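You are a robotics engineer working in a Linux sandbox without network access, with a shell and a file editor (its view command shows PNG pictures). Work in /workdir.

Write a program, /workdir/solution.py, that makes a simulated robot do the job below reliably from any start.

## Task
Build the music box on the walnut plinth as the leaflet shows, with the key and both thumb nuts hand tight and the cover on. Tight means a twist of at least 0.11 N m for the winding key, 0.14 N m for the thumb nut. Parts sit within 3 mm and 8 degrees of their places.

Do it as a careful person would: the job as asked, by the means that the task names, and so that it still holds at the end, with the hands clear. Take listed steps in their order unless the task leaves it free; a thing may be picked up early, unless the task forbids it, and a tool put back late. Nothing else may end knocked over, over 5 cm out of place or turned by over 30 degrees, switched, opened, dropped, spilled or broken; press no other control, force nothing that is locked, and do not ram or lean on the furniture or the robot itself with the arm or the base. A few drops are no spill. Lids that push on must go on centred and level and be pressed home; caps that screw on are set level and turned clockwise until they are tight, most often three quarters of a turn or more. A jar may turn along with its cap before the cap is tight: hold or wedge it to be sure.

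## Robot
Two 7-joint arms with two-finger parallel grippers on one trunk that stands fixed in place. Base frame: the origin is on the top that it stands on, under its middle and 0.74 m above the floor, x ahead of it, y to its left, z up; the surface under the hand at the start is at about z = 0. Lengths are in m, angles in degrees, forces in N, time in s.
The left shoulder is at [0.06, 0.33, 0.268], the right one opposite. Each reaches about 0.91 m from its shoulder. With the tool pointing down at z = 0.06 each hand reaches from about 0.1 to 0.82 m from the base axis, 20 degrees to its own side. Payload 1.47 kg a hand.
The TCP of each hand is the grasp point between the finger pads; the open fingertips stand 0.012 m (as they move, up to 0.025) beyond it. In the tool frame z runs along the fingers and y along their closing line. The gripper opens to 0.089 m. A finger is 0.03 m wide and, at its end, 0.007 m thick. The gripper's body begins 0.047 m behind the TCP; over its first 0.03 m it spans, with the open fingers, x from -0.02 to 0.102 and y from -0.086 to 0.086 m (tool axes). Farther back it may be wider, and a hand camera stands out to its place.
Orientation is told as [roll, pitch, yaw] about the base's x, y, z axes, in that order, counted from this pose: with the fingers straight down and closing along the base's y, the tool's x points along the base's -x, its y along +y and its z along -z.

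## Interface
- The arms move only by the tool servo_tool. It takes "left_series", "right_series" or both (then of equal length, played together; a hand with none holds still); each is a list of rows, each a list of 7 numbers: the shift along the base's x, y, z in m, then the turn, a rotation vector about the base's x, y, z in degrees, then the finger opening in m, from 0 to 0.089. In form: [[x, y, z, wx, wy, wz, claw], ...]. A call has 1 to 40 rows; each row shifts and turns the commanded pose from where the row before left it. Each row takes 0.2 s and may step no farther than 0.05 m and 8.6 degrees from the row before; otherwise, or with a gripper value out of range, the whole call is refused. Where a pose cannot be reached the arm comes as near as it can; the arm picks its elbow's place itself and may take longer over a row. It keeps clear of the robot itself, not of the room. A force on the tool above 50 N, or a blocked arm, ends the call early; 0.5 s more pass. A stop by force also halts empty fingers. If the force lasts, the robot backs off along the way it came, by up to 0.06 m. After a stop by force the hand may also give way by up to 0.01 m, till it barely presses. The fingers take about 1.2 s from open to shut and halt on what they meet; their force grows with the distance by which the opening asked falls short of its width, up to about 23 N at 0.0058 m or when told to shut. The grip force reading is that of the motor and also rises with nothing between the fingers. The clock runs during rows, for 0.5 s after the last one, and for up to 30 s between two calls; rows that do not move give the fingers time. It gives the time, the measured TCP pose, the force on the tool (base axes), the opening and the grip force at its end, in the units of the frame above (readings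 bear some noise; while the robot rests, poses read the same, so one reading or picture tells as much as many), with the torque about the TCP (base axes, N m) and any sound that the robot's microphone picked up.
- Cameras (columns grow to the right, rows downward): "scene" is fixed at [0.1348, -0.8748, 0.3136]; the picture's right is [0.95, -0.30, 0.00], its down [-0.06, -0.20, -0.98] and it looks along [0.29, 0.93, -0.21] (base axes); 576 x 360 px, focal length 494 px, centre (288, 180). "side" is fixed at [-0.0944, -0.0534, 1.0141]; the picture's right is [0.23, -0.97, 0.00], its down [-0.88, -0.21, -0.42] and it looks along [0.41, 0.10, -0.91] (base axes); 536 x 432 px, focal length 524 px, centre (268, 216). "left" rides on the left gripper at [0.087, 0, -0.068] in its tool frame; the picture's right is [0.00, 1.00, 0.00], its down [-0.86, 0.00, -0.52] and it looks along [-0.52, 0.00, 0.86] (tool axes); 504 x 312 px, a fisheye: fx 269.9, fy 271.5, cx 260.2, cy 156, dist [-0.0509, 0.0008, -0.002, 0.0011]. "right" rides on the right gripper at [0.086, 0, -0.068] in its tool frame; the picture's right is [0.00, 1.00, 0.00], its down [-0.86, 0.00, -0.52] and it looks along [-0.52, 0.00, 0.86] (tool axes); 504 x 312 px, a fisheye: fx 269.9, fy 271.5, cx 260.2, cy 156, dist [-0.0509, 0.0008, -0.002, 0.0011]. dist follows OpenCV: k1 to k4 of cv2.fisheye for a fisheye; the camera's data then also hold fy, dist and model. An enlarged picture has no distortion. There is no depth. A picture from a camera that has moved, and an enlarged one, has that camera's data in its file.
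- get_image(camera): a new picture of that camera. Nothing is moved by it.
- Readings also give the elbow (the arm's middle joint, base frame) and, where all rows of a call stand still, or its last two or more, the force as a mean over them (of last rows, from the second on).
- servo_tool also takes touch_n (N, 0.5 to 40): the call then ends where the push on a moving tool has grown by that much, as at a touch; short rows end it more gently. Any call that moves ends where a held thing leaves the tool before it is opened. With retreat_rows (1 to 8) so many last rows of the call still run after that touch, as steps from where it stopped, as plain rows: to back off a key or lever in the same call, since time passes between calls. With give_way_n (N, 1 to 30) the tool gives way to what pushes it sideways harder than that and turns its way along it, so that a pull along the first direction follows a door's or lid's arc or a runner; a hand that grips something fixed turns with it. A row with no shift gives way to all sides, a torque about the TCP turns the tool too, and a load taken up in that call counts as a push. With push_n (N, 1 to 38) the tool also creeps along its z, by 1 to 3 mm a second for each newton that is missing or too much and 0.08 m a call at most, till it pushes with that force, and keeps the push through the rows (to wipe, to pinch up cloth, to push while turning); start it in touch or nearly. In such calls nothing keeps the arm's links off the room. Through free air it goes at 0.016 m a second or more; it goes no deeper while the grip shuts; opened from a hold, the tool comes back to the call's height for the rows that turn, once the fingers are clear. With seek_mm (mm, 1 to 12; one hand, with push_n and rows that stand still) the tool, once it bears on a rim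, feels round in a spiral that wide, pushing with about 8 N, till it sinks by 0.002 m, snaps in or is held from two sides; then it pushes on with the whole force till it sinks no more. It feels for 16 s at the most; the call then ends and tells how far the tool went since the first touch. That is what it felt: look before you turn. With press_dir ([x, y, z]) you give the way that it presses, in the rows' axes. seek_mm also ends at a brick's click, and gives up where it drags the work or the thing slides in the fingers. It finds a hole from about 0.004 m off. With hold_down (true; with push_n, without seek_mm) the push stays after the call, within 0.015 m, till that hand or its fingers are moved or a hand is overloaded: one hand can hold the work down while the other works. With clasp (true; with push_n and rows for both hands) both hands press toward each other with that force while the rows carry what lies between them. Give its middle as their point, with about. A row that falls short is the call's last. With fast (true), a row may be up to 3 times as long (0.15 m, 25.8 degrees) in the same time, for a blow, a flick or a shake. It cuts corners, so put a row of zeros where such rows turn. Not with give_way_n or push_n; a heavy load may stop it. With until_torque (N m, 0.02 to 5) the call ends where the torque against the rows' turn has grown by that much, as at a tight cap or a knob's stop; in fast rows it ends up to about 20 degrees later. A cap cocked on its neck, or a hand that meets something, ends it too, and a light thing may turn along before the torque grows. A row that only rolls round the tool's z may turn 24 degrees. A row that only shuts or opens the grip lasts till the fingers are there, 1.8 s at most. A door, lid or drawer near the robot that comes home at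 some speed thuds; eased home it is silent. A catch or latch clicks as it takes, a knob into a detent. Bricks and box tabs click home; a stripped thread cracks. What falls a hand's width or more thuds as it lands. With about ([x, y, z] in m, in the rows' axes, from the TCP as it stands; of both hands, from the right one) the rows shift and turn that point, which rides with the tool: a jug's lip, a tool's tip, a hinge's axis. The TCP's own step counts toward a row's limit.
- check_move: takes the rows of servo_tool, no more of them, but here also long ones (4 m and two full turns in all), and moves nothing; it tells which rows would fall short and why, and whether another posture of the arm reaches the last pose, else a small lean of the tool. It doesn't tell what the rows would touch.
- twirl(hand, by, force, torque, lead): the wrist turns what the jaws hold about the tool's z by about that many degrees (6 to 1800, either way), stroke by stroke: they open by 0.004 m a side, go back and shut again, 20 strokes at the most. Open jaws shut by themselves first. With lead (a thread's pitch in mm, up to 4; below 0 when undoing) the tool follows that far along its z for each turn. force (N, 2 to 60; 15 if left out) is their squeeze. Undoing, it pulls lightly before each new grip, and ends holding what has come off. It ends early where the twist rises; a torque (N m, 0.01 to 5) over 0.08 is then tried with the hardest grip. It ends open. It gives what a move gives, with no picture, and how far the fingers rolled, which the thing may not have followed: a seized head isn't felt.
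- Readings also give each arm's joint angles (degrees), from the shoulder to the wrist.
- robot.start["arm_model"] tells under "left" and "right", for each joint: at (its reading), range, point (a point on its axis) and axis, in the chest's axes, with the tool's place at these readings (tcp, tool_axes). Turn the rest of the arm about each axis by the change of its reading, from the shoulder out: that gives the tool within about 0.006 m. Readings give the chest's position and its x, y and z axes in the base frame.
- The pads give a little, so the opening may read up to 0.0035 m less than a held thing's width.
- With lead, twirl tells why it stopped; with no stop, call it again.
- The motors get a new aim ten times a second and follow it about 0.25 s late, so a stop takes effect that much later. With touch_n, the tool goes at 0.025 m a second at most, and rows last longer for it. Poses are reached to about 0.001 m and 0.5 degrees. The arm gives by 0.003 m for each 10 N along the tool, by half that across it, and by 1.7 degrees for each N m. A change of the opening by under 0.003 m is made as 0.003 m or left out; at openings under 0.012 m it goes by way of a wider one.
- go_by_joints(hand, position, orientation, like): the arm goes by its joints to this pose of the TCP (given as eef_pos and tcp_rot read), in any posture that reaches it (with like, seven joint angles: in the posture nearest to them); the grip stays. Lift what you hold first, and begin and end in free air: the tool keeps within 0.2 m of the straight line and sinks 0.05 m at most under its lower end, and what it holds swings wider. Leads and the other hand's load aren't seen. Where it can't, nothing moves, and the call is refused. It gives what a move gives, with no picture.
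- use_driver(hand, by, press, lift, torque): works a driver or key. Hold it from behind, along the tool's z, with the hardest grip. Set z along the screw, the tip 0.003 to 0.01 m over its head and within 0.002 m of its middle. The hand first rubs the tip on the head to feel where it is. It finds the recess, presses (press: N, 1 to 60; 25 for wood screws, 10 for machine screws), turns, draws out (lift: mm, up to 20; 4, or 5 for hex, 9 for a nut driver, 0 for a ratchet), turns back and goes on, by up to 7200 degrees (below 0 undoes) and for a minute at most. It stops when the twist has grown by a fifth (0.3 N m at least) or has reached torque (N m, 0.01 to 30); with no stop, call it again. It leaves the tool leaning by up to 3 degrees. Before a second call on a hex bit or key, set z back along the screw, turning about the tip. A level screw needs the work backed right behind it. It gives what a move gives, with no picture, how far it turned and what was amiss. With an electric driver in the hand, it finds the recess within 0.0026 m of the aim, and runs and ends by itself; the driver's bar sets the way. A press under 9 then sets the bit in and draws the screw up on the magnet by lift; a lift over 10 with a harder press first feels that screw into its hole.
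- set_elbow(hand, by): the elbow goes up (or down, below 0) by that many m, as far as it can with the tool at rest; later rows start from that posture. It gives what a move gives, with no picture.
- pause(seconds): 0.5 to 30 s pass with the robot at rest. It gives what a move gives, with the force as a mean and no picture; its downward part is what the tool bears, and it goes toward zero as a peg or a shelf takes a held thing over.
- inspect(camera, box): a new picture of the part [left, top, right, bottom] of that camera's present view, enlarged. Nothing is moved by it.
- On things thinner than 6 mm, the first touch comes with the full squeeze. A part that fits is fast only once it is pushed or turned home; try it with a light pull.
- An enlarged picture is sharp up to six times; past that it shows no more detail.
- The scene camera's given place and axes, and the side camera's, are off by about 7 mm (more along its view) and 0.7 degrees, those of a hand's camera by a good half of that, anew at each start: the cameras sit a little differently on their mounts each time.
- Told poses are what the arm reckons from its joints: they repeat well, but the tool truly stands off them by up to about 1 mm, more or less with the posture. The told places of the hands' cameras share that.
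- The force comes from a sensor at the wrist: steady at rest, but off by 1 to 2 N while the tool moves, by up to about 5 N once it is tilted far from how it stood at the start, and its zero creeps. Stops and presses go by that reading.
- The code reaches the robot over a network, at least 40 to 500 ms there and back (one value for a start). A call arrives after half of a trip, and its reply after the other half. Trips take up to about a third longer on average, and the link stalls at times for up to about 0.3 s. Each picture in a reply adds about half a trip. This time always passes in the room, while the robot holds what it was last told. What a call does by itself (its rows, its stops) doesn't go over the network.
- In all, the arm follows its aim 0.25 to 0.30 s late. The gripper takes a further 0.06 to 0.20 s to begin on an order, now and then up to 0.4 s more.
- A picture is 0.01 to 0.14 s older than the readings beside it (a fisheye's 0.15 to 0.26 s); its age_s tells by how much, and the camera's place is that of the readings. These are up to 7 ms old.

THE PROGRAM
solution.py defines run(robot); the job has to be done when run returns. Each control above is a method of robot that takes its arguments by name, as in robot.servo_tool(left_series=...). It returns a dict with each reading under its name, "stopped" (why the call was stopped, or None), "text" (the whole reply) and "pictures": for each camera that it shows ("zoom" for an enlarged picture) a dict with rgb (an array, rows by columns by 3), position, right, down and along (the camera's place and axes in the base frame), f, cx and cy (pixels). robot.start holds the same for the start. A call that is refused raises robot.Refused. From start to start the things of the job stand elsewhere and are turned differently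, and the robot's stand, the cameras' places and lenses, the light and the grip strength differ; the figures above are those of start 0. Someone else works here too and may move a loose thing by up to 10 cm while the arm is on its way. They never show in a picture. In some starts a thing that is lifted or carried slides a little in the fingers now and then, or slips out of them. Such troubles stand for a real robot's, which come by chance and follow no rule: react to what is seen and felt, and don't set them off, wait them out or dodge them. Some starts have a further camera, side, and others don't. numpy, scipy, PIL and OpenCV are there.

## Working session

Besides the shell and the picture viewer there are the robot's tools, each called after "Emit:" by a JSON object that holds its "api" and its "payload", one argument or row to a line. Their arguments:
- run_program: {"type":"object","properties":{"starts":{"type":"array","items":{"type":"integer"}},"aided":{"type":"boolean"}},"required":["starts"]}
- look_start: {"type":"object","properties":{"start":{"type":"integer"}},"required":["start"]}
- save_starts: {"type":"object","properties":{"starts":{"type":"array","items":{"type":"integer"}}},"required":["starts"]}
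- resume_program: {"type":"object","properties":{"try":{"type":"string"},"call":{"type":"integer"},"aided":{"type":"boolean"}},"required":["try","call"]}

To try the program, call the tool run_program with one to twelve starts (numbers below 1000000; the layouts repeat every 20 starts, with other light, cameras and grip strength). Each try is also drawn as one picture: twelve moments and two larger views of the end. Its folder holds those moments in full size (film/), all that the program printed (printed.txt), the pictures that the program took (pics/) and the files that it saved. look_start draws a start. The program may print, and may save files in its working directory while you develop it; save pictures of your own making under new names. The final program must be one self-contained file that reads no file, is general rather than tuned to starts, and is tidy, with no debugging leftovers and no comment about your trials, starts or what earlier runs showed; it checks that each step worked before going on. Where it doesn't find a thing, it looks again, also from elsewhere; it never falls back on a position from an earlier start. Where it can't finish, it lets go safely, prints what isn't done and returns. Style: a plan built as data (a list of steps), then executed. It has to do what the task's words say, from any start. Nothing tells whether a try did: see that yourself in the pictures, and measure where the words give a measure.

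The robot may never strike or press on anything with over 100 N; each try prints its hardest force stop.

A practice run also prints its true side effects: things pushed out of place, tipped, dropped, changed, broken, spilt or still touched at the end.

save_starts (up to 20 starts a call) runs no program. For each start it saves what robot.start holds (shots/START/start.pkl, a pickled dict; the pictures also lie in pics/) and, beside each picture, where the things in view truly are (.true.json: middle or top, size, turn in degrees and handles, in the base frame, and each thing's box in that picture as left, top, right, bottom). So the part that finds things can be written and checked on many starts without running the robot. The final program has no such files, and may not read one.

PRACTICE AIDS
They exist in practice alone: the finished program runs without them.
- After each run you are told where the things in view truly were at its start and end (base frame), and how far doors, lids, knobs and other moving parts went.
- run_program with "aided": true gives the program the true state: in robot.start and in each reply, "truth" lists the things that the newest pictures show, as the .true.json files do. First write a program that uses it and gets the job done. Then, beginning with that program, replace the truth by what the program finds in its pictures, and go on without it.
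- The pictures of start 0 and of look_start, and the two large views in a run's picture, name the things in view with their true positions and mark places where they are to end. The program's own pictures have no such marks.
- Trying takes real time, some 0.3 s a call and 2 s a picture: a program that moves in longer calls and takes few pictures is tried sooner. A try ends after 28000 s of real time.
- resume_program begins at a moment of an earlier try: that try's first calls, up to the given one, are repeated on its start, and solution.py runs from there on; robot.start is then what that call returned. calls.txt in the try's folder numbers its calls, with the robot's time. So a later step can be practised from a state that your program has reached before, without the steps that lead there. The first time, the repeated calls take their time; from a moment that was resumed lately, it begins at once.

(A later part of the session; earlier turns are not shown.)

```bash
cd /workdir; cat > /tmp/ls.py <<'E'
import pickle, json
for s in range(20):
    d=pickle.load(open(f'shots/{s}/start.pkl','rb'))
    if s==0:
        for k,v in d.items():
            if k not in('pictures',): print(k, ':', str(v)[:3000])
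        for k,v in d['pictures'].items(): print(k, {a:(b if a!='rgb' else b.shape) for a,b in v.items()})
    T={}
    for c in ('side','scene','left','right'):
        try:
            for t in json.load(open(f'shots/{s}/pics/000_{c}.true.json'))['things']:
                T.setdefault((t['name'],tuple(t['centre'])),t)
        except FileNotFoundError: pass
    print('== start',s, list(d['pictures']), d['left_eef_pos'], d['right_eef_pos'], d['left_tcp_rot'], d['right_tcp_rot'])
    for k,t in sorted(T.items()):
        print('  %-20s'%t['name'], t['centre'], t['size'], t['yaw'], t['tilt'], t['foot_top_z'], {a:b for a,b in t.items() if a not in('name','centre','size','yaw','tilt','foot_top_z','box')} or '')
E
python3 /tmp/ls.py > /tmp/ls.txt; head -c 29000 /tmp/ls.txt
```

```text
stopped : None
text : time_s: 0.0
left_eef_pos: [0.4207, 0.1925, 0.2595]
left_tcp_rot: [0.0, 0.0, 0.0]
left_force: [0.0, 0.0, 0.0]
left_wrist_torque: [0.0, 0.0, 0.0]
left_grip_width: 0.0889
left_grasp_force: 0.0
left_joint angles: [38.1, -17.9, -15.5, 129.3, -5.1, 68.1, -154.7]
left_elbow: [0.036, 0.3672, 0.5622]
right_eef_pos: [0.4404, -0.1411, 0.2637]
right_tcp_rot: [0.0, 0.0, 0.0]
right_force: [0.0, 0.0, 0.0]
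right_wrist_torque: [0.0, 0.0, 0.0]
right_grip_width: 0.0889
right_grasp_force: 0.1
right_joint angles: [83.5, -16.5, -51.6, 121.2, -13.7, 69.9, -142.2]
right_elbow: [0.095, -0.3859, 0.5581]
chest position: [0.0001, 0.0, 0.2682]
chest axes: [[1.0, -0.0002, 0.0], [0.0002, 1.0, 0.0], [0.0, 0.0, 1.0]]
time_s : 0.0
left_eef_pos : [0.4207, 0.1925, 0.2595]
left_tcp_rot : [0.0, 0.0, 0.0]
left_force : [0.0, 0.0, 0.0]
left_wrist_torque : [0.0, 0.0, 0.0]
left_grip_width : 0.0889
left_grasp_force : 0.0
left_joint angles : [38.1, -17.9, -15.5, 129.3, -5.1, 68.1, -154.7]
left_elbow : [0.036, 0.3672, 0.5622]
right_eef_pos : [0.4404, -0.1411, 0.2637]
right_tcp_rot : [0.0, 0.0, 0.0]
right_force : [0.0, 0.0, 0.0]
right_wrist_torque : [0.0, 0.0, 0.0]
right_grip_width : 0.0889
right_grasp_force : 0.1
right_joint angles : [83.5, -16.5, -51.6, 121.2, -13.7, 69.9, -142.2]
right_elbow : [0.095, -0.3859, 0.5581]
chest position : [0.0001, 0.0, 0.2682]
chest axes : [[1.0, -0.0002, 0.0], [0.0002, 1.0, 0.0], [0.0, 0.0, 1.0]]
arm_model : {'left': {'at': [38.13, -17.89, -15.47, 129.26, -5.07, 68.11, -154.75], 'range': [[-175.0, 175.0], [-116.0, 118.0], [-175.0, 175.0], [-3.0, 181.0], [-175.0, 175.0], [-95.0, 178.0], [-175.0, 175.0]], 'point': [[0.06, 0.33, 0.0], [0.06, 0.33, 0.0], [-0.0108, 0.3856, 0.2789], [0.0357, 0.3668, 0.2944], [0.3521, 0.2251, 0.2383], [0.3521, 0.2251, 0.2383], [0.4208, 0.1927, 0.1412]], 'axis': [[0.0, 0.0, -1.0], [0.6174, 0.7866, 0.0], [0.2416, -0.1896, -0.9517], [0.3954, 0.9148, -0.0819], [-0.839, 0.3961, 0.373], [0.4269, 0.9043, 0.0001], [0.0002, -0.0002, 1.0]], 'slides': [False, False, False, False, False, False, False], 'tcp': [0.4207, 0.1927, -0.0085], 'tool_axes': [[-1.0, 0.0004, 0.0002], [0.0004, 1.0, 0.0002], [-0.0002, 0.0002, -1.0]]}, 'right': {'at': [83.45, -16.51, -51.59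, 121.17, -13.71, 69.86, -142.16], 'range': [[-175.0, 175.0], [-116.0, 118.0], [-175.0, 175.0], [-3.0, 181.0], [-175.0, 175.0], [-95.0, 178.0], [-175.0, 175.0]], 'point': [[0.06, -0.33, 0.0], [0.06, -0.33, 0.0], [0.0505, -0.4127, 0.281], [0.0949, -0.3863, 0.2902], [0.3805, -0.1876, 0.2426], [0.3805, -0.1876, 0.2426], [0.4405, -0.1411, 0.1456]], 'axis': [[0.0, 0.0, 1.0], [-0.9935, 0.114, 0.0], [-0.0324, -0.2823, 0.9588], [-0.5315, 0.8173, 0.2227], [0.741, 0.5759, -0.3452], [-0.6136, 0.7896, 0.0002], [-0.0009, -0.0004, -1.0]], 'slides': [False, False, False, False, False, False, False], 'tcp': [0.4403, -0.1411, -0.0042], 'tool_axes': [[-1.0, -0.0001, 0.0009], [-0.0001, 1.0, -0.0004], [-0.0009, -0.0004, -1.0]]}}
scene {'position': array([ 0.1348, -0.8748,  0.3136]), 'right': array([ 0.9541, -0.2996,  0.    ]), 'down': array([-0.0631, -0.201 , -0.9775]), 'along': array([ 0.2929,  0.9326, -0.2107]), 'f': 494.5, 'cx': 288.0, 'cy': 180.0, 'age_s': 0.017, 'rgb': (360, 576, 3)}
right {'position': array([ 0.3534, -0.1414,  0.332 ]), 'right': array([-5.e-04,  1.e+00,  2.e-04]), 'down': array([8.558e-01, 4.000e-04, 5.174e-01]), 'along': array([ 5.174e-01,  4.000e-04, -8.558e-01]), 'f': 269.9, 'cx': 260.2, 'cy': 156.0, 'fy': 271.5, 'dist': array([-0.0509,  0.0008, -0.002 ,  0.0011]), 'model': 'fisheye', 'age_s': 0.172, 'rgb': (312, 504, 3)}
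left {'position': array([0.3343, 0.1925, 0.3278]), 'right': array([-2.e-04,  1.e+00,  6.e-04]), 'down': array([ 8.556e-01, -1.000e-04,  5.176e-01]), 'along': array([ 5.176e-01,  7.000e-04, -8.556e-01]), 'f': 269.9, 'cx': 260.2, 'cy': 156.0, 'fy': 271.5, 'dist': array([-0.0509,  0.0008, -0.002 ,  0.0011]), 'model': 'fisheye', 'age_s': 0.227, 'rgb': (312, 504, 3)}
side {'position': array([-0.0944, -0.0534,  1.0141]), 'right': array([ 0.2266, -0.974 ,  0.    ]), 'down': array([-0.8822, -0.2053, -0.4239]), 'along': array([ 0.4128,  0.0961, -0.9057]), 'f': 523.6, 'cx': 268.0, 'cy': 216.0, 'age_s': 0.037, 'rgb': (432, 536, 3)}
== start 0 ['scene', 'right', 'left', 'side'] [0.4207, 0.1925, 0.2595] [0.4404, -0.1411, 0.2637] [0.0, 0.0, 0.0] [0.0, 0.0, 0.0]
  bedplate             [0.404, 0.207, 0.025] [0.15, 0.058, 0.03] 14.0 7 [0.0, 0.051] 
  clear cover          [0.417, -0.278, 0.047] [0.17, 0.09, 0.077] 89.0 0 [0.008, 0.085] 
  cover board          [0.345, -0.27, 0.016] [0.22, 0.23, 0.031] -90.0 0 [0.0, 0.031] 
  fan governor         [0.21, 0.359, 0.017] [0.014, 0.026, 0.034] 83.0 0 [0.0, 0.034] 
  movement board       [0.325, 0.22, 0.009] [0.2, 0.19, 0.017] -90.0 0 [0.0, 0.017] 
  music box leaflet    [0.608, -0.069, 0.133] [0.42, 0.193, 0.265] -88.0 0 [0.0, 0.265] 
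  pen pot              [0.65, 0.48, 0.049] [0.08, 0.08, 0.098] -70.0 0 [0.0, 0.098] 
  pinned cylinder      [0.323, -0.225, 0.024] [0.088, 0.022, 0.022] -90.0 0 [0.013, 0.035] 
  spring barrel        [0.218, 0.292, 0.013] [0.033, 0.031, 0.016] 134.0 18 [-0.002, 0.027] 
  steel comb           [0.324, -0.328, 0.021] [0.07, 0.028, 0.01] -90.0 0 [0.016, 0.026] 
  thumb nut            [0.26, -0.31, 0.017] [0.022, 0.022, 0.018] -90.0 0 [0.008, 0.026] 
  thumb nut            [0.277, -0.226, 0.017] [0.022, 0.022, 0.018] 29.0 0 [0.008, 0.026] 
  walnut plinth        [0.321, -0.014, 0.03] [0.19, 0.11, 0.06] -104.0 0 [0.0, 0.06] 
  winding key          [0.25, 0.158, 0.013] [0.034, 0.012, 0.023] -56.0 106 [0.004, 0.022] 
== start 1 ['scene', 'right', 'left', 'side'] [0.3371, 0.1991, 0.3537] [0.439, -0.1469, 0.2766] [0.0, -0.1, 0.0] [-0.1, 0.0, -0.1]
  bedplate             [0.401, 0.222, 0.032] [0.15, 0.058, 0.03] -108.0 0 [0.017, 0.047] 
  clear cover          [0.407, -0.247, 0.047] [0.17, 0.09, 0.077] -86.0 0 [0.008, 0.085] 
  cover board          [0.345, -0.251, 0.016] [0.22, 0.23, 0.031] -86.0 0 [0.0, 0.031] 
  fan governor         [0.286, 0.302, 0.025] [0.014, 0.026, 0.034] -127.0 0 [0.008, 0.042] 
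  movement board       [0.331, 0.236, 0.009] [0.2, 0.19, 0.017] -90.0 0 [0.0, 0.017] 
  music box leaflet    [0.596, -0.073, 0.133] [0.42, 0.193, 0.265] -86.0 0 [0.0, 0.265] 
  pinned cylinder      [0.288, -0.214, 0.019] [0.088, 0.022, 0.022] 27.0 0 [0.008, 0.03] 
  spring barrel        [0.201, 0.302, 0.008] [0.033, 0.031, 0.016] -165.0 0 [0.0, 0.016] 
  steel comb           [0.328, -0.31, 0.021] [0.07, 0.028, 0.01] -86.0 0 [0.016, 0.026] 
  thumb nut            [0.227, -0.158, 0.017] [0.022, 0.022, 0.018] -93.0 0 [0.008, 0.026] 
  thumb nut            [0.281, -0.3, 0.017] [0.022, 0.022, 0.018] -32.0 0 [0.008, 0.026] 
  walnut plinth        [0.327, -0.018, 0.03] [0.19, 0.11, 0.06] -85.0 0 [0.0, 0.06] 
  winding key          [0.311, 0.158, 0.013] [0.034, 0.012, 0.023] 10.0 105 [0.005, 0.022] 
== start 2 ['scene', 'right', 'left', 'side'] [0.3752, 0.1111, 0.3481] [0.4168, -0.2008, 0.2971] [0.0, 0.0, 0.0] [0.0, 0.0, 0.0]
  bedplate             [0.324, 0.141, 0.032] [0.15, 0.058, 0.03] -105.0 0 [0.017, 0.047] 
  clear cover          [0.362, -0.338, 0.047] [0.17, 0.09, 0.077] -93.0 0 [0.008, 0.085] 
  cover board          [0.3, -0.335, 0.016] [0.22, 0.23, 0.031] -93.0 0 [0.0, 0.031] 
  fan governor         [0.099, 0.175, 0.017] [0.014, 0.026, 0.034] 24.0 0 [0.0, 0.034] 
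  movement board       [0.275, 0.17, 0.009] [0.2, 0.19, 0.017] -90.0 0 [0.0, 0.017] 
  music box leaflet    [0.539, -0.037, 0.133] [0.42, 0.193, 0.265] -91.0 0 [0.0, 0.265] 
  pinned cylinder      [0.234, -0.226, 0.019] [0.088, 0.022, 0.022] 154.0 0 [0.008, 0.03] 
  spring barrel        [0.198, 0.303, 0.008] [0.033, 0.031, 0.016] 8.0 0 [0.0, 0.016] 
  steel comb           [0.276, -0.391, 0.021] [0.07, 0.028, 0.01] -93.0 0 [0.016, 0.026] 
  thumb nut            [0.213, -0.37, 0.017] [0.022, 0.022, 0.018] -93.0 0 [0.008, 0.026] 
  thumb nut            [0.353, -0.187, 0.009] [0.022, 0.022, 0.018] -146.0 0 [0.0, 0.018] 
  walnut plinth        [0.258, -0.053, 0.03] [0.19, 0.11, 0.06] -88.0 0 [0.0, 0.06] 
  winding key          [0.243, 0.085, 0.013] [0.034, 0.012, 0.023] 97.0 106 [0.005, 0.022] 
== start 3 ['scene', 'right', 'left', 'side'] [0.4633, 0.0034, 0.2637] [0.4645, -0.4721, 0.286] [0.0, -0.1, 0.0] [0.0, 0.0, 0.0]
  bedplate             [0.271, 0.087, 0.032] [0.15, 0.058, 0.03] 113.0 0 [0.017, 0.047] 
  clear cover          [0.375, -0.463, 0.044] [0.17, 0.09, 0.077] 17.0 4 [0.0, 0.088] 
  cover board          [0.255, -0.376, 0.016] [0.22, 0.23, 0.031] -95.0 0 [0.0, 0.031] 
  fan governor         [0.04, 0.098, 0.017] [0.014, 0.026, 0.034] 75.0 0 [0.0, 0.034] 
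  movement board       [0.225, 0.12, 0.009] [0.2, 0.19, 0.017] -90.0 0 [0.0, 0.017] 
  music box leaflet    [0.505, -0.146, 0.133] [0.42, 0.193, 0.265] -90.0 0 [0.0, 0.265] 
  pen pot              [0.55, 0.38, 0.049] [0.08, 0.08, 0.098] -70.0 0 [0.0, 0.098] 
  pinned cylinder      [0.224, -0.3, 0.019] [0.088, 0.022, 0.022] 107.0 0 [0.008, 0.03] 
  spring barrel        [0.189, 0.234, 0.012] [0.033, 0.031, 0.016] -68.0 16 [-0.001, 0.026] 
  steel comb           [0.229, -0.432, 0.021] [0.07, 0.028, 0.01] -95.0 0 [0.016, 0.026] 
  tape measure         [0.55, -0.62, 0.033] [0.072, 0.032, 0.067] -65.0 1 [0.0, 0.067] 
  thumb nut            [0.18, -0.405, 0.017] [0.022, 0.022, 0.018] -40.0 0 [0.008, 0.026] 
  thumb nut            [0.279, -0.318, 0.017] [0.022, 0.022, 0.018] -67.0 0 [0.008, 0.026] 
  walnut plinth        [0.201, -0.119, 0.03] [0.19, 0.11, 0.06] -98.0 0 [0.0, 0.06] 
  winding key          [0.177, 0.054, 0.019] [0.034, 0.012, 0.023] -90.0 0 [0.008, 0.031] 
== start 4 ['scene', 'right', 'left', 'side'] [0.441, 0.1411, 0.2578] [0.4222, -0.1912, 0.2951] [0.0, 0.0, 0.0] [0.1, -0.1, -0.1]
  bedplate             [0.373, 0.22, 0.032] [0.15, 0.058, 0.03] -90.0 0 [0.017, 0.047] 
  clear cover          [0.469, -0.329, 0.046] [0.17, 0.09, 0.077] -26.0 4 [0.0, 0.092] 
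  cover board          [0.345, -0.27, 0.016] [0.22, 0.23, 0.031] -90.0 0 [0.0, 0.031] 
  fan governor         [0.189, 0.236, 0.017] [0.014, 0.026, 0.034] 85.0 0 [0.0, 0.034] 
  movement board       [0.325, 0.22, 0.009] [0.2, 0.19, 0.017] -90.0 0 [0.0, 0.017] 
  music box leaflet    [0.587, 0.108, 0.133] [0.42, 0.193, 0.265] -86.0 0 [0.0, 0.265] 
  pinned cylinder      [0.323, -0.225, 0.024] [0.088, 0.022, 0.022] -90.0 0 [0.013, 0.035] 
  spring barrel        [0.246, 0.335, 0.012] [0.033, 0.031, 0.016] 91.0 16 [0.0, 0.024] 
  steel comb           [0.324, -0.328, 0.021] [0.07, 0.028, 0.01] -90.0 0 [0.016, 0.026] 
  thumb nut            [0.26, -0.31, 0.017] [0.022, 0.022, 0.018] -90.0 0 [0.008, 0.026] 
  thumb nut            [0.392, -0.202, 0.017] [0.022, 0.022, 0.018] -155.0 0 [0.008, 0.026] 
  walnut plinth        [0.327, -0.033, 0.03] [0.19, 0.11, 0.06] -93.0 0 [0.0, 0.06] 
  winding key          [0.295, 0.104, 0.005] [0.034, 0.012, 0.023] -32.0 105 [-0.003, 0.014] 
== start 5 ['scene', 'right', 'left', 'side'] [0.3905, 0.036, 0.3294] [0.3673, -0.2817, 0.3348] [-0.1, -0.1, 0.0] [0.0, 0.0, 0.0]
  bedplate             [0.382, 0.136, 0.032] [0.15, 0.058, 0.03] -82.0 0 [0.017, 0.047] 
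  clear cover          [0.407, -0.371, 0.047] [0.17, 0.09, 0.077] -90.0 0 [0.008, 0.085] 
  cover board          [0.345, -0.371, 0.016] [0.22, 0.23, 0.031] -90.0 0 [0.0, 0.031] 
  fan governor         [0.168, 0.247, 0.017] [0.014, 0.026, 0.034] -101.0 0 [0.0, 0.034] 
  movement board       [0.335, 0.129, 0.009] [0.2, 0.19, 0.017] -82.0 0 [0.0, 0.017] 
  music box leaflet    [0.601, -0.077, 0.133] [0.42, 0.193, 0.265] -93.0 0 [0.0, 0.265] 
  pinned cylinder      [0.28, -0.275, 0.019] [0.088, 0.022, 0.022] 18.0 0 [0.008, 0.03] 
  spring barrel        [0.298, 0.175, 0.016] [0.033, 0.031, 0.016] 49.0 0 [0.008, 0.024] 
  steel comb           [0.324, -0.428, 0.021] [0.07, 0.028, 0.01] -90.0 0 [0.016, 0.026] 
  thumb nut            [0.268, -0.364, 0.017] [0.022, 0.022, 0.018] -54.0 0 [0.008, 0.026] 
  thumb nut            [0.281, -0.423, 0.017] [0.022, 0.022, 0.018] 116.0 0 [0.008, 0.026] 
  walnut plinth        [0.302, -0.113, 0.03] [0.19, 0.11, 0.06] -110.0 0 [0.0, 0.06] 
  winding key          [0.261, 0.064, 0.013] [0.034, 0.012, 0.023] 67.0 106 [0.005, 0.022] 
== start 6 ['scene', 'right', 'left', 'side'] [0.3841, 0.0764, 0.3199] [0.4236, -0.414, 0.3259] [0.0, -0.1, 0.0] [0.0, 0.0, 0.0]
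  bedplate             [0.279, 0.125, 0.023] [0.15, 0.058, 0.03] -11.0 0 [0.008, 0.038] 
  clear cover          [0.396, -0.462, 0.045] [0.17, 0.09, 0.077] -14.0 4 [0.0, 0.089] 
  cover board          [0.295, -0.37, 0.016] [0.22, 0.23, 0.031] -90.0 0 [0.0, 0.031] 
  fan governor         [0.169, 0.233, 0.017] [0.014, 0.026, 0.034] -86.0 0 [0.0, 0.034] 
  movement board       [0.275, 0.12, 0.009] [0.2, 0.19, 0.017] -90.0 0 [0.0, 0.017] 
  music box leaflet    [0.547, -0.14, 0.133] [0.42, 0.193, 0.265] -93.0 0 [0.0, 0.265] 
  pinned cylinder      [0.35, -0.323, 0.019] [0.088, 0.022, 0.022] -122.0 0 [0.008, 0.03] 
  spring barrel        [0.226, 0.264, 0.008] [0.033, 0.031, 0.016] 108.0 0 [0.0, 0.016] 
  steel comb           [0.274, -0.428, 0.021] [0.07, 0.028, 0.01] -90.0 0 [0.016, 0.026] 
  tape measure         [0.6, -0.62, 0.033] [0.072, 0.032, 0.067] -65.0 1 [0.0, 0.067] 
  thumb nut            [0.21, -0.41, 0.017] [0.022, 0.022, 0.018] -90.0 0 [0.008, 0.026] 
  thumb nut            [0.248, -0.28, 0.017] [0.022, 0.022, 0.018] 102.0 0 [0.008, 0.026] 
  walnut plinth        [0.27, -0.11, 0.03] [0.19, 0.11, 0.06] -87.0 0 [0.0, 0.06] 
  winding key          [0.182, 0.022, 0.012] [0.034, 0.012, 0.023] 38.0 115 [-0.004, 0.029] 
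== start 7 ['scene', 'right', 'left', 'side'] [0.4419, 0.1367, 0.2493] [0.458, -0.2007, 0.2693] [-0.1, 0.0, -0.1] [0.1, 0.1, -0.1]
  bedplate             [0.345, 0.174, 0.032] [0.15, 0.058, 0.03] 100.0 0 [0.017, 0.047] 
  clear cover          [0.407, -0.32, 0.047] [0.17, 0.09, 0.077] -90.0 0 [0.008, 0.085] 
  cover board          [0.345, -0.32, 0.016] [0.22, 0.23, 0.031] -90.0 0 [0.0, 0.031] 
  fan governor         [0.264, 0.289, 0.017] [0.014, 0.026, 0.034] -117.0 0 [0.0, 0.034] 
  movement board       [0.308, 0.16, 0.009] [0.2, 0.19, 0.017] -86.0 0 [0.0, 0.017] 
  music box leaflet    [0.595, 0.0, 0.133] [0.42, 0.193, 0.265] -92.0 0 [0.0, 0.265] 
  pen pot              [0.65, 0.43, 0.049] [0.08, 0.08, 0.098] -70.0 0 [0.0, 0.098] 
  pinned cylinder      [0.338, -0.186, 0.011] [0.088, 0.022, 0.022] 178.0 67 [-0.003, 0.025] 
  spring barrel        [0.222, 0.214, 0.016] [0.033, 0.031, 0.016] -52.0 0 [0.008, 0.024] 
  steel comb           [0.324, -0.378, 0.021] [0.07, 0.028, 0.01] -90.0 0 [0.016, 0.026] 
  thumb nut            [0.247, -0.229, 0.017] [0.022, 0.022, 0.018] 90.0 0 [0.008, 0.026] 
  thumb nut            [0.26, -0.36, 0.017] [0.022, 0.022, 0.018] -90.0 0 [0.008, 0.026] 
  walnut plinth        [0.3, -0.07, 0.03] [0.19, 0.11, 0.06] -90.0 0 [0.0, 0.06] 
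  winding key          [0.331, 0.067, 0.013] [0.034, 0.012, 0.023] 67.0 105 [0.005, 0.022] 
== start 8 ['scene', 'right', 'left', 'side'] [0.4238, 0.1858, 0.3052] [0.4089, -0.2159, 0.2593] [0.0, 0.0, 0.0] [0.1, -0.1, 0.1]
  bedplate             [0.389, 0.21, 0.032] [0.15, 0.058, 0.03] -70.0 0 [0.017, 0.047] 
  clear cover          [0.441, -0.338, 0.047] [0.17, 0.09, 0.077] 171.0 0 [0.008, 0.085] 
  cover board          [0.345, -0.27, 0.016] [0.22, 0.23, 0.031] -90.0 0 [0.0, 0.031] 
  fan governor         [0.248, 0.281, 0.025] [0.014, 0.026, 0.034] -88.0 0 [0.008, 0.042] 
  movement board       [0.325, 0.22, 0.009] [0.2, 0.19, 0.017] -90.0 0 [0.0, 0.017] 
  music box leaflet    [0.601, 0.019, 0.133] [0.42, 0.193, 0.265] -87.0 0 [0.0, 0.265] 
  pinned cylinder      [0.282, -0.166, 0.019] [0.088, 0.022, 0.022] 135.0 0 [0.008, 0.03] 
  spring barrel        [0.194, 0.268, 0.008] [0.033, 0.031, 0.016] -34.0 0 [0.0, 0.016] 
  steel comb           [0.324, -0.328, 0.021] [0.07, 0.028, 0.01] -90.0 0 [0.016, 0.026] 
  thumb nut            [0.26, -0.31, 0.017] [0.022, 0.022, 0.018] -90.0 0 [0.008, 0.026] 
  thumb nut            [0.264, -0.24, 0.017] [0.022, 0.022, 0.018] 83.0 0 [0.008, 0.026] 
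  walnut plinth        [0.307, -0.017, 0.03] [0.19, 0.11, 0.06] -88.0 0 [0.0, 0.06] 
  winding key          [0.274, 0.115, 0.011] [0.034, 0.012, 0.023] 37.0 122 [-0.004, 0.027] 
== start 9 ['scene', 'right', 'left', 'side'] [0.4604, 0.0444, 0.2631] [0.4992, -0.4117, 0.2888] [0.0, 0.0, 0.0] [0.0, 0.0, 0.0]
  bedplate             [0.327, 0.153, 0.032] [0.15, 0.058, 0.03] -77.0 0 [0.017, 0.047] 
  clear cover          [0.421, -0.395, 0.043] [0.17, 0.09, 0.077] -101.0 5 [0.0, 0.087] 
  cover board          [0.295, -0.32, 0.016] [0.22, 0.23, 0.031] -90.0 0 [0.0, 0.031] 
  fan governor         [0.226, 0.177, 0.025] [0.014, 0.026, 0.034] -86.0 0 [0.008, 0.042] 
  movement board       [0.274, 0.18, 0.009] [0.2, 0.19, 0.017] -86.0 0 [0.0, 0.017] 
  music box leaflet    [0.56, -0.07, 0.133] [0.42, 0.193, 0.265] -90.0 0 [0.0, 0.265] 
  pinned cylinder      [0.323, -0.247, 0.019] [0.088, 0.022, 0.022] 41.0 0 [0.008, 0.03] 
  spring barrel        [0.174, 0.284, 0.013] [0.033, 0.031, 0.016] 67.0 19 [-0.002, 0.027] 
  steel comb           [0.274, -0.378, 0.021] [0.07, 0.028, 0.01] -90.0 0 [0.016, 0.026] 
  tape measure         [0.6, -0.57, 0.033] [0.072, 0.032, 0.067] -65.0 1 [0.0, 0.067] 
  thumb nut            [0.21, -0.36, 0.017] [0.022, 0.022, 0.018] -90.0 0 [0.008, 0.026] 
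  thumb nut            [0.219, -0.316, 0.017] [0.022, 0.022, 0.018] 14.0 0 [0.008, 0.026] 
  walnut plinth        [0.281, -0.051, 0.03] [0.19, 0.11, 0.06] -112.0 0 [0.0, 0.06] 
  winding key          [0.189, 0.118, 0.013] [0.034, 0.012, 0.023] 15.0 105 [0.005, 0.022] 
== start 10 ['scene', 'right', 'left', 'side'] [0.3852, 0.0713, 0.3026] [0.4716, -0.4332, 0.2971] [0.0, 0.0, 0.0] [0.0, 0.0, 0.0]
  bedplate             [0.358, 0.103, 0.03] [0.15, 0.058, 0.03] -61.0 15 [0.0, 0.06] 
  clear cover          [0.408, -0.444, 0.045] [0.17, 0.09, 0.077] 126.0 4 [0.0, 0.091] 
  cover board          [0.295, -0.37, 0.016] [0.22, 0.23, 0.031] -90.0 0 [0.0, 0.031] 
  fan governor         [0.231, 0.245, 0.017] [0.014, 0.026, 0.034] 55.0 0 [0.0, 0.034] 
  movement board       [0.275, 0.12, 0.009] [0.2, 0.19, 0.017] -90.0 0 [0.0, 0.017] 
  music box leaflet    [0.556, -0.068, 0.133] [0.42, 0.193, 0.265] -88.0 0 [0.0, 0.265] 
  pinned cylinder      [0.273, -0.325, 0.024] [0.088, 0.022, 0.022] -90.0 0 [0.013, 0.035] 
  spring barrel        [0.134, 0.18, 0.008] [0.033, 0.031, 0.016] 37.0 0 [0.0, 0.016] 
  steel comb           [0.274, -0.428, 0.021] [0.07, 0.028, 0.01] -90.0 0 [0.016, 0.026] 
  tape measure         [0.6, -0.62, 0.033] [0.072, 0.032, 0.067] -65.0 1 [0.0, 0.067] 
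  thumb nut            [0.21, -0.41, 0.017] [0.022, 0.022, 0.018] -90.0 0 [0.008, 0.026] 
  thumb nut            [0.246, -0.233, 0.009] [0.022, 0.022, 0.018] 154.0 0 [0.0, 0.018] 
  walnut plinth        [0.279, -0.102, 0.03] [0.19, 0.11, 0.06] -84.0 0 [0.0, 0.06] 
  winding key          [0.265, 0.078, 0.013] [0.034, 0.012, 0.023] -88.0 106 [0.005, 0.022] 
== start 11 ['scene', 'right', 'left', 'side'] [0.4622, 0.0136, 0.3399] [0.4557, -0.3971, 0.2876] [0.0, 0.1, -0.1] [0.0, 0.0, 0.0]
  bedplate             [0.186, 0.045, 0.024] [0.15, 0.058, 0.03] -157.0 6 [0.0, 0.047] 
  clear cover          [0.366, -0.468, 0.046] [0.17, 0.09, 0.077] 100.0 4 [0.0, 0.091] 
  cover board          [0.284, -0.378, 0.016] [0.22, 0.23, 0.031] -94.0 0 [0.0, 0.031] 
  fan governor         [0.242, 0.206, 0.025] [0.014, 0.026, 0.034] -77.0 0 [0.008, 0.042] 
  movement board       [0.275, 0.12, 0.009] [0.2, 0.19, 0.017] -90.0 0 [0.0, 0.017] 
  music box leaflet    [0.542, -0.144, 0.133] [0.42, 0.193, 0.265] -90.0 0 [0.0, 0.265] 
  pinned cylinder      [0.189, -0.269, 0.019] [0.088, 0.022, 0.022] -22.0 0 [0.008, 0.03] 
  spring barrel        [0.136, 0.167, 0.008] [0.033, 0.031, 0.016] -149.0 0 [0.0, 0.016] 
  steel comb           [0.259, -0.435, 0.021] [0.07, 0.028, 0.01] -94.0 0 [0.016, 0.026] 
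  tape measure         [0.6, -0.62, 0.033] [0.072, 0.032, 0.067] -65.0 1 [0.0, 0.067] 
  thumb nut            [0.213, -0.412, 0.017] [0.022, 0.022, 0.018] 100.0 0 [0.008, 0.026] 
  thumb nut            [0.324, -0.312, 0.017] [0.022, 0.022, 0.018] 150.0 0 [0.008, 0.026] 
  walnut plinth        [0.25, -0.12, 0.03] [0.19, 0.11, 0.06] -90.0 0 [0.0, 0.06] 
  winding key          [0.333, -0.018, 0.005] [0.034, 0.012, 0.023] 113.0 105 [-0.003, 0.014] 
== start 12 ['scene', 'right', 'left', 'side'] [0.4261, 0.1798, 0.2986] [0.4263, -0.1805, 0.2828] [0.0, 0.0, 0.0] [0.1, -0.2, 0.4]
  bedplate             [0.38, 0.251, 0.032] [0.15, 0.058, 0.03] -126.0 0 [0.017, 0.047] 
  clear cover          [0.427, -0.3, 0.045] [0.17, 0.09, 0.077] -97.0 4 [0.0, 0.09] 
  cover board          [0.346, -0.214, 0.016] [0.22, 0.23, 0.031] -90.0 0 [0.0, 0.031] 
  fan governor         [0.257, 0.335, 0.025] [0.014, 0.026, 0.034] 89.0 0 [0.008, 0.042] 
  movement board       [0.325, 0.27, 0.009] [0.2, 0.19, 0.017] -90.0 0 [0.0, 0.017] 
  music box leaflet    [0.593, 0.112, 0.133] [0.42, 0.193, 0.265] -91.0 0 [0.0, 0.265] 
  pinned cylinder      [0.391, -0.132, 0.019] [0.088, 0.022, 0.022] 29.0 0 [0.008, 0.03] 
  spring barrel        [0.153, 0.242, 0.008] [0.033, 0.031, 0.016] -114.0 0 [0.0, 0.016] 
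  steel comb           [0.325, -0.272, 0.021] [0.07, 0.028, 0.01] -90.0 0 [0.016, 0.026] 
  tape measure         [0.65, -0.47, 0.033] [0.072, 0.032, 0.067] -65.0 1 [0.0, 0.067] 
  thumb nut            [0.237, -0.204, 0.017] [0.022, 0.022, 0.018] 101.0 0 [0.008, 0.026] 
  thumb nut            [0.261, -0.254, 0.017] [0.022, 0.022, 0.018] -90.0 0 [0.008, 0.026] 
  walnut plinth        [0.32, 0.016, 0.03] [0.19, 0.11, 0.06] -92.0 0 [0.0, 0.06] 
  winding key          [0.243, 0.219, 0.013] [0.034, 0.012, 0.023] -69.0 105 [0.005, 0.022] 
== start 13 ['scene', 'right', 'left', 'side'] [0.4283, 0.3271, 0.2526] [0.3886, -0.0494, 0.2987] [0.1, -0.1, -0.1] [0.0, 0.0, -0.1]
  bedplate             [0.403, 0.36, 0.028] [0.15, 0.058, 0.03] 34.0 11 [0.008, 0.048] 
  clear cover          [0.476, -0.24, 0.046] [0.17, 0.09, 0.077] -24.0 5 [0.0, 0.092] 
  cover board          [0.354, -0.184, 0.016] [0.22, 0.23, 0.031] -89.0 0 [0.0, 0.031] 
  fan governor         [0.189, 0.338, 0.017] [0.014, 0.026, 0.034] 103.0 0 [0.0, 0.034] 
  movement board       [0.331, 0.329, 0.009] [0.2, 0.19, 0.017] -83.0 0 [0.0, 0.017] 
  music box leaflet    [0.613, 0.093, 0.133] [0.42, 0.193, 0.265] -91.0 0 [0.0, 0.265] 
  pen pot              [0.65, 0.58, 0.049] [0.08, 0.08, 0.098] -70.0 0 [0.0, 0.098] 
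  pinned cylinder      [0.359, -0.086, 0.019] [0.088, 0.022, 0.022] -61.0 0 [0.008, 0.03] 
  spring barrel        [0.244, 0.388, 0.016] [0.033, 0.031, 0.016] 52.0 0 [0.008, 0.024] 
  steel comb           [0.335, -0.242, 0.021] [0.07, 0.028, 0.01] -89.0 0 [0.016, 0.026] 
  thumb nut            [0.254, -0.176, 0.017] [0.022, 0.022, 0.018] -22.0 0 [0.008, 0.026] 
  thumb nut            [0.27, -0.226, 0.017] [0.022, 0.022, 0.018] -89.0 0 [0.008, 0.026] 
  walnut plinth        [0.316, 0.073, 0.03] [0.19, 0.11, 0.06] -95.0 0 [0.0, 0.06] 
  winding key          [0.345, 0.262, 0.013] [0.034, 0.012, 0.023] -47.0 106 [0.005, 0.022] 
== start 14 ['scene', 'right', 'left', 'side'] [0.3655, 0.1392, 0.3118] [0.4628, -0.1712, 0.2548] [0.1, 0.1, 0.0] [-0.1, -0.1, 0.1]
  bedplate             [0.375, 0.242, 0.03] [0.15, 0.058, 0.03] 97.0 5 [0.008, 0.052] 
  clear cover          [0.475, -0.348, 0.043] [0.17, 0.09, 0.077] 75.0 5 [0.0, 0.086] 
  cover board          [0.345, -0.275, 0.016] [0.22, 0.23, 0.031] -90.0 0 [0.0, 0.031] 
  fan governor         [0.294, 0.242, 0.025] [0.014, 0.026, 0.034] 149.0 0 [0.008, 0.042] 
  movement board       [0.325, 0.22, 0.009] [0.2, 0.19, 0.017] -90.0 0 [0.0, 0.017] 
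  music box leaflet    [0.589, -0.02, 0.133] [0.42, 0.193, 0.265] -93.0 0 [0.0, 0.265] 
  pinned cylinder      [0.323, -0.23, 0.024] [0.088, 0.022, 0.022] -90.0 0 [0.013, 0.035] 
  spring barrel        [0.197, 0.34, 0.008] [0.033, 0.031, 0.016] 36.0 0 [0.0, 0.016] 
  steel comb           [0.324, -0.333, 0.021] [0.07, 0.028, 0.01] -90.0 0 [0.016, 0.026] 
  thumb nut            [0.26, -0.315, 0.017] [0.022, 0.022, 0.018] -90.0 0 [0.008, 0.026] 
  thumb nut            [0.285, -0.193, 0.017] [0.022, 0.022, 0.018] -68.0 0 [0.008, 0.026] 
  walnut plinth        [0.31, -0.016, 0.03] [0.19, 0.11, 0.06] -88.0 0 [0.0, 0.06] 
  winding key          [0.404, 0.1, 0.005] [0.034, 0.012, 0.023] -145.0 105 [-0.003, 0.014] 
== start 15 ['scene', 'right', 'left', 'side'] [0.4566, 0.2218, 0.2865] [0.3634, -0.1447, 0.3182] [0.0, 0.0, 0.0] [-0.1, -0.1, 0.2]
  bedplate             [0.373, 0.22, 0.032] [0.15, 0.058, 0.03] -90.0 0 [0.017, 0.047] 
  clear cover          [0.409, -0.28, 0.047] [0.17, 0.09, 0.077] -87.0 0 [0.008, 0.085] 
  cover board          [0.347, -0.284, 0.016] [0.22, 0.23, 0.031] -87.0 0 [0.0, 0.031] 
  fan governor         [0.163, 0.196, 0.017] [0.014, 0.026, 0.034] -13.0 0 [0.0, 0.034] 
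  movement board       [0.325, 0.22, 0.009] [0.2, 0.19, 0.017] -90.0 0 [0.0, 0.017] 
  music box leaflet    [0.59, 0.0, 0.133] [0.42, 0.193, 0.265] -88.0 0 [0.0, 0.265] 
  pen pot              [0.65, 0.48, 0.049] [0.08, 0.08, 0.098] -70.0 0 [0.0, 0.098] 
  pinned cylinder      [0.322, -0.24, 0.024] [0.088, 0.022, 0.022] -87.0 0 [0.013, 0.035] 
  spring barrel        [0.301, 0.199, 0.016] [0.033, 0.031, 0.016] -13.0 0 [0.008, 0.024] 
  steel comb           [0.329, -0.343, 0.021] [0.07, 0.028, 0.01] -87.0 0 [0.016, 0.026] 
  thumb nut            [0.264, -0.329, 0.017] [0.022, 0.022, 0.018] -87.0 0 [0.008, 0.026] 
  thumb nut            [0.353, -0.147, 0.009] [0.022, 0.022, 0.018] 67.0 0 [0.0, 0.018] 
  walnut plinth        [0.3, -0.02, 0.03] [0.19, 0.11, 0.06] -90.0 0 [0.0, 0.06] 
  winding key          [0.39, 0.093, 0.005] [0.034, 0.012, 0.023] -15.0 105 [-0.003, 0.014] 
== start 16 ['scene', 'right', 'left', 'side'] [0.4121, 0.2107, 0.29] [0.437, -0.1526, 0.2696] [0.0, 0.0, 0.0] [0.0, 0.0, 0.0]
  bedplate             [0.356, 0.252, 0.026] [0.15, 0.058, 0.03] -145.0 7 [0.001, 0.051] 
  clear cover          [0.425, -0.362, 0.046] [0.17, 0.09, 0.077] -31.0 4 [0.0, 0.091] 
  cover board          [0.303, -0.289, 0.016] [0.22, 0.23, 0.031] -91.0 0 [0.0, 0.031] 
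  fan governor         [0.159, 0.332, 0.007] [0.014, 0.026, 0.034] 2.0 90 [0.0, 0.014] 
  movement board       [0.285, 0.241, 0.009] [0.2, 0.19, 0.017] -86.0 0 [0.0, 0.017] 
  music box leaflet    [0.566, 0.03, 0.133] [0.42, 0.193, 0.265] -90.0 0 [0.0, 0.265] 
  pen pot              [0.6, 0.48, 0.049] [0.08, 0.08, 0.098] -70.0 0 [0.0, 0.098] 
  pinned cylinder      [0.301, -0.129, 0.011] [0.088, 0.022, 0.022] -161.0 68 [-0.003, 0.025] 
  spring barrel        [0.108, 0.213, 0.008] [0.033, 0.031, 0.016] 31.0 0 [0.0, 0.016] 
  steel comb           [0.281, -0.347, 0.021] [0.07, 0.028, 0.01] -91.0 0 [0.016, 0.026] 
  thumb nut            [0.201, -0.145, 0.009] [0.022, 0.022, 0.018] 79.0 0 [0.0, 0.018] 
  thumb nut            [0.217, -0.327, 0.017] [0.022, 0.022, 0.018] -91.0 0 [0.008, 0.026] 
  walnut plinth        [0.277, -0.009, 0.03] [0.19, 0.11, 0.06] -102.0 0 [0.0, 0.06] 
  winding key          [0.23, 0.147, 0.013] [0.034, 0.012, 0.023] -46.0 105 [0.005, 0.022] 
== start 17 ['scene', 'right', 'left', 'side'] [0.4146, 0.2056, 0.3119] [0.3628, -0.1472, 0.317] [0.0, 0.0, 0.0] [0.0, 0.0, 0.0]
  bedplate             [0.382, 0.263, 0.032] [0.15, 0.058, 0.03] -19.0 12 [0.006, 0.057] 
  clear cover          [0.412, -0.288, 0.047] [0.17, 0.09, 0.077] -91.0 0 [0.008, 0.085] 
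  cover board          [0.35, -0.287, 0.016] [0.22, 0.23, 0.031] -91.0 0 [0.0, 0.031] 
  fan governor         [0.19, 0.235, 0.017] [0.014, 0.026, 0.034] 152.0 0 [0.0, 0.034] 
  movement board       [0.325, 0.22, 0.009] [0.2, 0.19, 0.017] -90.0 0 [0.0, 0.017] 
  music box leaflet    [0.605, 0.033, 0.133] [0.42, 0.193, 0.265] -89.0 0 [0.0, 0.265] 
  pinned cylinder      [0.25, -0.241, 0.019] [0.088, 0.022, 0.022] 0.0 0 [0.008, 0.03] 
  spring barrel        [0.224, 0.351, 0.008] [0.033, 0.031, 0.016] 85.0 0 [0.0, 0.016] 
  steel comb           [0.328, -0.344, 0.021] [0.07, 0.028, 0.01] -91.0 0 [0.016, 0.026] 
  thumb nut            [0.265, -0.325, 0.017] [0.022, 0.022, 0.018] -91.0 0 [0.008, 0.026] 
  thumb nut            [0.286, -0.146, 0.009] [0.022, 0.022, 0.018] 141.0 0 [0.0, 0.018] 
  walnut plinth        [0.327, -0.004, 0.03] [0.19, 0.11, 0.06] -87.0 0 [0.0, 0.06] 
  winding key          [0.229, 0.154, 0.012] [0.034, 0.012, 0.023] -119.0 123 [-0.004, 0.028] 
== start 18 ['scene', 'right', 'left', 'side'] [0.489, 0.0537, 0.2233] [0.4001, -0.2329, 0.2848] [0.0, 0.0, -0.1] [0.0, -0.1, -0.1]
  bedplate             [0.397, 0.105, 0.028] [0.15, 0.058, 0.03] 35.0 6 [0.006, 0.05] 
  clear cover          [0.409, -0.358, 0.047] [0.17, 0.09, 0.077] -89.0 0 [0.008, 0.085] 
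  cover board          [0.347, -0.359, 0.016] [0.22, 0.23, 0.031] -89.0 0 [0.0, 0.031] 
  fan governor         [0.264, 0.252, 0.017] [0.014, 0.026, 0.034] 135.0 0 [0.0, 0.034] 
  movement board       [0.325, 0.12, 0.009] [0.2, 0.19, 0.017] -90.0 0 [0.0, 0.017] 
  music box leaflet    [0.604, -
```

```bash
cd /workdir; tail -n 32 /tmp/ls.txt; cat > solution.py <<'E'
import numpy as np, pickle, time
from PIL import Image
def save(r, name):
    for k,p in r['pictures'].items():
        Image.fromarray(p['rgb']).save(f'{name}_{k}.png')
        print(name,k,p['rgb'].shape,{a:b for a,b in p.items() if a!='rgb'})
def run(robot):
    print([m for m in dir(robot) if not m.startswith('_')])
    print(robot.start.keys())
    print(robot.start.get('truth'))
    rows=[[0,0.03,0.01,0,0,0,0.089]]*8
    rowsr=[[0,-0.03,0.01,0,0,0,0.089]]*8
    r=robot.servo_tool(left_series=rows,right_series=rowsr)
    print(r['text']); print(r.keys())
    save(r,'a')
    r=robot.get_image(camera='side'); save(r,'b')
    for i,box in enumerate([[245,15,465,185],[250,35,340,110],[320,35,410,110],[380,35,470,110],[245,80,335,160],[310,85,400,165],[370,90,460,180],[240,195,350,285],[125,150,250,270],[360,180,485,325]]):
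        r=robot.inspect(camera='side',box=box); save(r,f'z{i}')
        print(r['text'])
E
```

```text
  walnut plinth        [0.327, -0.004, 0.03] [0.19, 0.11, 0.06] -87.0 0 [0.0, 0.06] 
  winding key          [0.229, 0.154, 0.012] [0.034, 0.012, 0.023] -119.0 123 [-0.004, 0.028] 
== start 18 ['scene', 'right', 'left', 'side'] [0.489, 0.0537, 0.2233] [0.4001, -0.2329, 0.2848] [0.0, 0.0, -0.1] [0.0, -0.1, -0.1]
  bedplate             [0.397, 0.105, 0.028] [0.15, 0.058, 0.03] 35.0 6 [0.006, 0.05] 
  clear cover          [0.409, -0.358, 0.047] [0.17, 0.09, 0.077] -89.0 0 [0.008, 0.085] 
  cover board          [0.347, -0.359, 0.016] [0.22, 0.23, 0.031] -89.0 0 [0.0, 0.031] 
  fan governor         [0.264, 0.252, 0.017] [0.014, 0.026, 0.034] 135.0 0 [0.0, 0.034] 
  movement board       [0.325, 0.12, 0.009] [0.2, 0.19, 0.017] -90.0 0 [0.0, 0.017] 
  music box leaflet    [0.604, -0.134, 0.133] [0.42, 0.193, 0.265] -93.0 0 [0.0, 0.265] 
  pen pot              [0.65, 0.38, 0.049] [0.08, 0.08, 0.098] -70.0 0 [0.0, 0.098] 
  pinned cylinder      [0.324, -0.315, 0.024] [0.088, 0.022, 0.022] -89.0 0 [0.013, 0.035] 
  spring barrel        [0.185, 0.231, 0.008] [0.033, 0.031, 0.016] -147.0 0 [0.0, 0.016] 
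  steel comb           [0.327, -0.418, 0.021] [0.07, 0.028, 0.01] -89.0 0 [0.016, 0.026] 
  thumb nut            [0.263, -0.401, 0.017] [0.022, 0.022, 0.018] -89.0 0 [0.008, 0.026] 
  thumb nut            [0.276, -0.308, 0.017] [0.022, 0.022, 0.018] 0.0 0 [0.008, 0.026] 
  walnut plinth        [0.308, -0.098, 0.03] [0.19, 0.11, 0.06] -91.0 0 [0.0, 0.06] 
  winding key          [0.277, 0.054, 0.019] [0.034, 0.012, 0.023] -90.0 0 [0.008, 0.031] 
== start 19 ['scene', 'right', 'left', 'side'] [0.389, 0.0449, 0.3297] [0.3836, -0.4277, 0.3283] [0.0, 0.0, 0.0] [0.0, 0.0, 0.0]
  bedplate             [0.312, 0.128, 0.032] [0.15, 0.058, 0.03] -90.0 0 [0.017, 0.047] 
  clear cover          [0.386, -0.416, 0.047] [0.17, 0.09, 0.077] -179.0 0 [0.008, 0.085] 
  cover board          [0.295, -0.37, 0.016] [0.22, 0.23, 0.031] -90.0 0 [0.0, 0.031] 
  fan governor         [0.222, 0.086, 0.025] [0.014, 0.026, 0.034] 25.0 0 [0.008, 0.042] 
  movement board       [0.264, 0.128, 0.009] [0.2, 0.19, 0.017] -90.0 0 [0.0, 0.017] 
  music box leaflet    [0.546, -0.119, 0.133] [0.42, 0.193, 0.265] -86.0 0 [0.0, 0.265] 
  pinned cylinder      [0.327, -0.245, 0.011] [0.088, 0.022, 0.022] -174.0 0 [0.0, 0.022] 
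  spring barrel        [0.245, 0.227, 0.016] [0.033, 0.031, 0.016] 27.0 0 [0.008, 0.024] 
  steel comb           [0.274, -0.428, 0.021] [0.07, 0.028, 0.01] -90.0 0 [0.016, 0.026] 
  tape measure         [0.6, -0.62, 0.033] [0.072, 0.032, 0.067] -65.0 1 [0.0, 0.067] 
  thumb nut            [0.192, -0.253, 0.009] [0.022, 0.022, 0.018] 46.0 0 [0.0, 0.018] 
  thumb nut            [0.21, -0.41, 0.017] [0.022, 0.022, 0.018] -90.0 0 [0.008, 0.026] 
  walnut plinth        [0.25, -0.12, 0.03] [0.19, 0.11, 0.06] -90.0 0 [0.0, 0.06] 
  winding key          [0.32, 0.019, 0.008] [0.034, 0.012, 0.023] 67.0 95 [-0.004, 0.019] 
```

Emit:
{"api": "run_program", "payload": {
  "starts": [0],
  "aided": true
}}

```text
start 0: the program ran to its end; ended at 9 s after 12 calls; force stops 0; side effects: none; picture: runs/002_start0/film.png
truly, at the start (base frame, m): walnut plinth middle [0.321, -0.014, 0.03], turned -104.0 degrees; bedplate middle [0.404, 0.207, 0.025], turned 14.0 degrees; spring barrel middle [0.218, 0.292, 0.013], turned 134.0 degrees; pinned cylinder middle [0.323, -0.225, 0.024], turned -90.0 degrees; fan governor middle [0.21, 0.359, 0.017], turned 83.0 degrees; steel comb middle [0.324, -0.328, 0.021], turned -90.0 degrees; clear cover middle [0.417, -0.278, 0.047], turned 89.0 degrees; winding key middle [0.25, 0.158, 0.013], turned -56.0 degrees; thumb nut middle [0.277, -0.226, 0.017], turned 29.0 degrees; thumb nut middle [0.26, -0.31, 0.017], turned -90.0 degrees; music box leaflet middle [0.608, -0.069, 0.133], turned -88.0 degrees; movement board middle [0.325, 0.22, 0.009], turned -90.0 degrees; cover board middle [0.345, -0.27, 0.016], turned -90.0 degrees; pen pot middle [0.65, 0.48, 0.049], turned -70.0 degrees
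truly, at the end (base frame, m): walnut plinth middle [0.321, -0.014, 0.03], turned -104.0 degrees; bedplate middle [0.404, 0.207, 0.025], turned 14.0 degrees; spring barrel middle [0.218, 0.292, 0.013], turned 134.0 degrees; pinned cylinder middle [0.323, -0.225, 0.024], turned -90.0 degrees; fan governor middle [0.21, 0.359, 0.017], turned 83.0 degrees; steel comb middle [0.324, -0.328, 0.021], turned -90.0 degrees; clear cover middle [0.417, -0.278, 0.047], turned 89.0 degrees; winding key middle [0.25, 0.158, 0.013], turned -56.0 degrees; thumb nut middle [0.277, -0.226, 0.017], turned 29.0 degrees; thumb nut middle [0.26, -0.31, 0.017], turned -90.0 degrees; cover board middle [0.345, -0.27, 0.016], turned -90.0 degrees; pen pot middle [0.65, 0.48, 0.049], turned -70.0 degrees; tape measure middle [0.65, -0.52, 0.033], turned -65.0 degrees; movement board middle [0.325, 0.22, 0.009], turned -90.0 degrees; music box leaflet middle [0.608, -0.069, 0.133], turned -88.0 degrees
5.76 times; it has an f, cx and cy of its own
z2 zoom (432, 536, 3) {'position': array([-0.0944, -0.0534,  1.0141]), 'right': array([ 0.2266, -0.974 ,  0.    ]), 'down': array([-0.8822, -0.2053, -0.4239]), 'along': array([ 0.4128,  0.0961, -0.9057]), 'f': 3015.7, 'cx': -290.7, 'cy': 1042.6, 'age_s': 0.029}
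5.76 times; it has an f, cx and cy of its own
z3 zoom (432, 536, 3) {'position': array([-0.0944, -0.0534,  1.0141]), 'right': array([ 0.2266, -0.974 ,  0.    ]), 'down': array([-0.8822, -0.2053, -0.4239]), 'along': array([ 0.4128,  0.0961, -0.9057]), 'f': 3015.7, 'cx': -636.3, 'cy': 1042.6, 'age_s': 0.024}
5.76 times; it has an f, cx and cy of its own
z4 zoom (432, 536, 3) {'position': array([-0.0944, -0.0534,  1.0141]), 'right': array([ 0.2266, -0.974 ,  0.    ]), 'down': array([-0.8822, -0.2053, -0.4239]), 'along': array([ 0.4128,  0.0961, -0.9057]), 'f': 2827.2, 'cx': 149.2, 'cy': 734.4, 'age_s': 0.012}
5.40 times; it has an f, cx and cy of its own
z5 zoom (432, 536, 3) {'position': array([-0.0944, -0.0534,  1.0141]), 'right': array([ 0.2266, -0.974 ,  0.    ]), 'down': array([-0.8822, -0.2053, -0.4239]), 'along': array([ 0.4128,  0.0961, -0.9057]), 'f': 2827.2, 'cx': -201.8, 'cy': 707.4, 'age_s': 0.031}
5.40 times; it has an f, cx and cy of its own
z6 zoom (432, 536, 3) {'position': array([-0.0944, -0.0534,  1.0141]), 'right': array([ 0.2266, -0.974 ,  0.    ]), 'down': array([-0.8822, -0.2053, -0.4239]), 'along': array([ 0.4128,  0.0961, -0.9057]), 'f': 2513.0, 'cx': -437.6, 'cy': 604.8, 'age_s': 0.043}
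4.80 times; it has an f, cx and cy of its own
z7 zoom (432, 536, 3) {'position': array([-0.0944, -0.0534,  1.0141]), 'right': array([ 0.2266, -0.974 ,  0.    ]), 'down': array([-0.8822, -0.2053, -0.4239]), 'along': array([ 0.4128,  0.0961, -0.9057]), 'f': 2513.0, 'cx': 138.4, 'cy': 100.8, 'age_s': 0.045}
4.80 times; it has an f, cx and cy of its own
z8 zoom (432, 536, 3) {'position': array([-0.0944, -0.0534,  1.0141]), 'right': array([ 0.2266, -0.974 ,  0.    ]), 'down': array([-0.8822, -0.2053, -0.4239]), 'along': array([ 0.4128,  0.0961, -0.9057]), 'f': 1884.8, 'cx': 557.8, 'cy': 237.6, 'age_s': 0.02}
3.60 times; it has an f, cx and cy of its own
z9 zoom (432, 536, 3) {'position': array([-0.0944, -0.0534,  1.0141]), 'right': array([ 0.2266, -0.974 ,  0.    ]), 'down': array([-0.8822, -0.2053, -0.4239]), 'along': array([ 0.4128,  0.0961, -0.9057]), 'f': 1559.8, 'cx': -192.3, 'cy': 107.3, 'age_s': 0.021}
2.98 times; it has an f, cx and cy of its own
```

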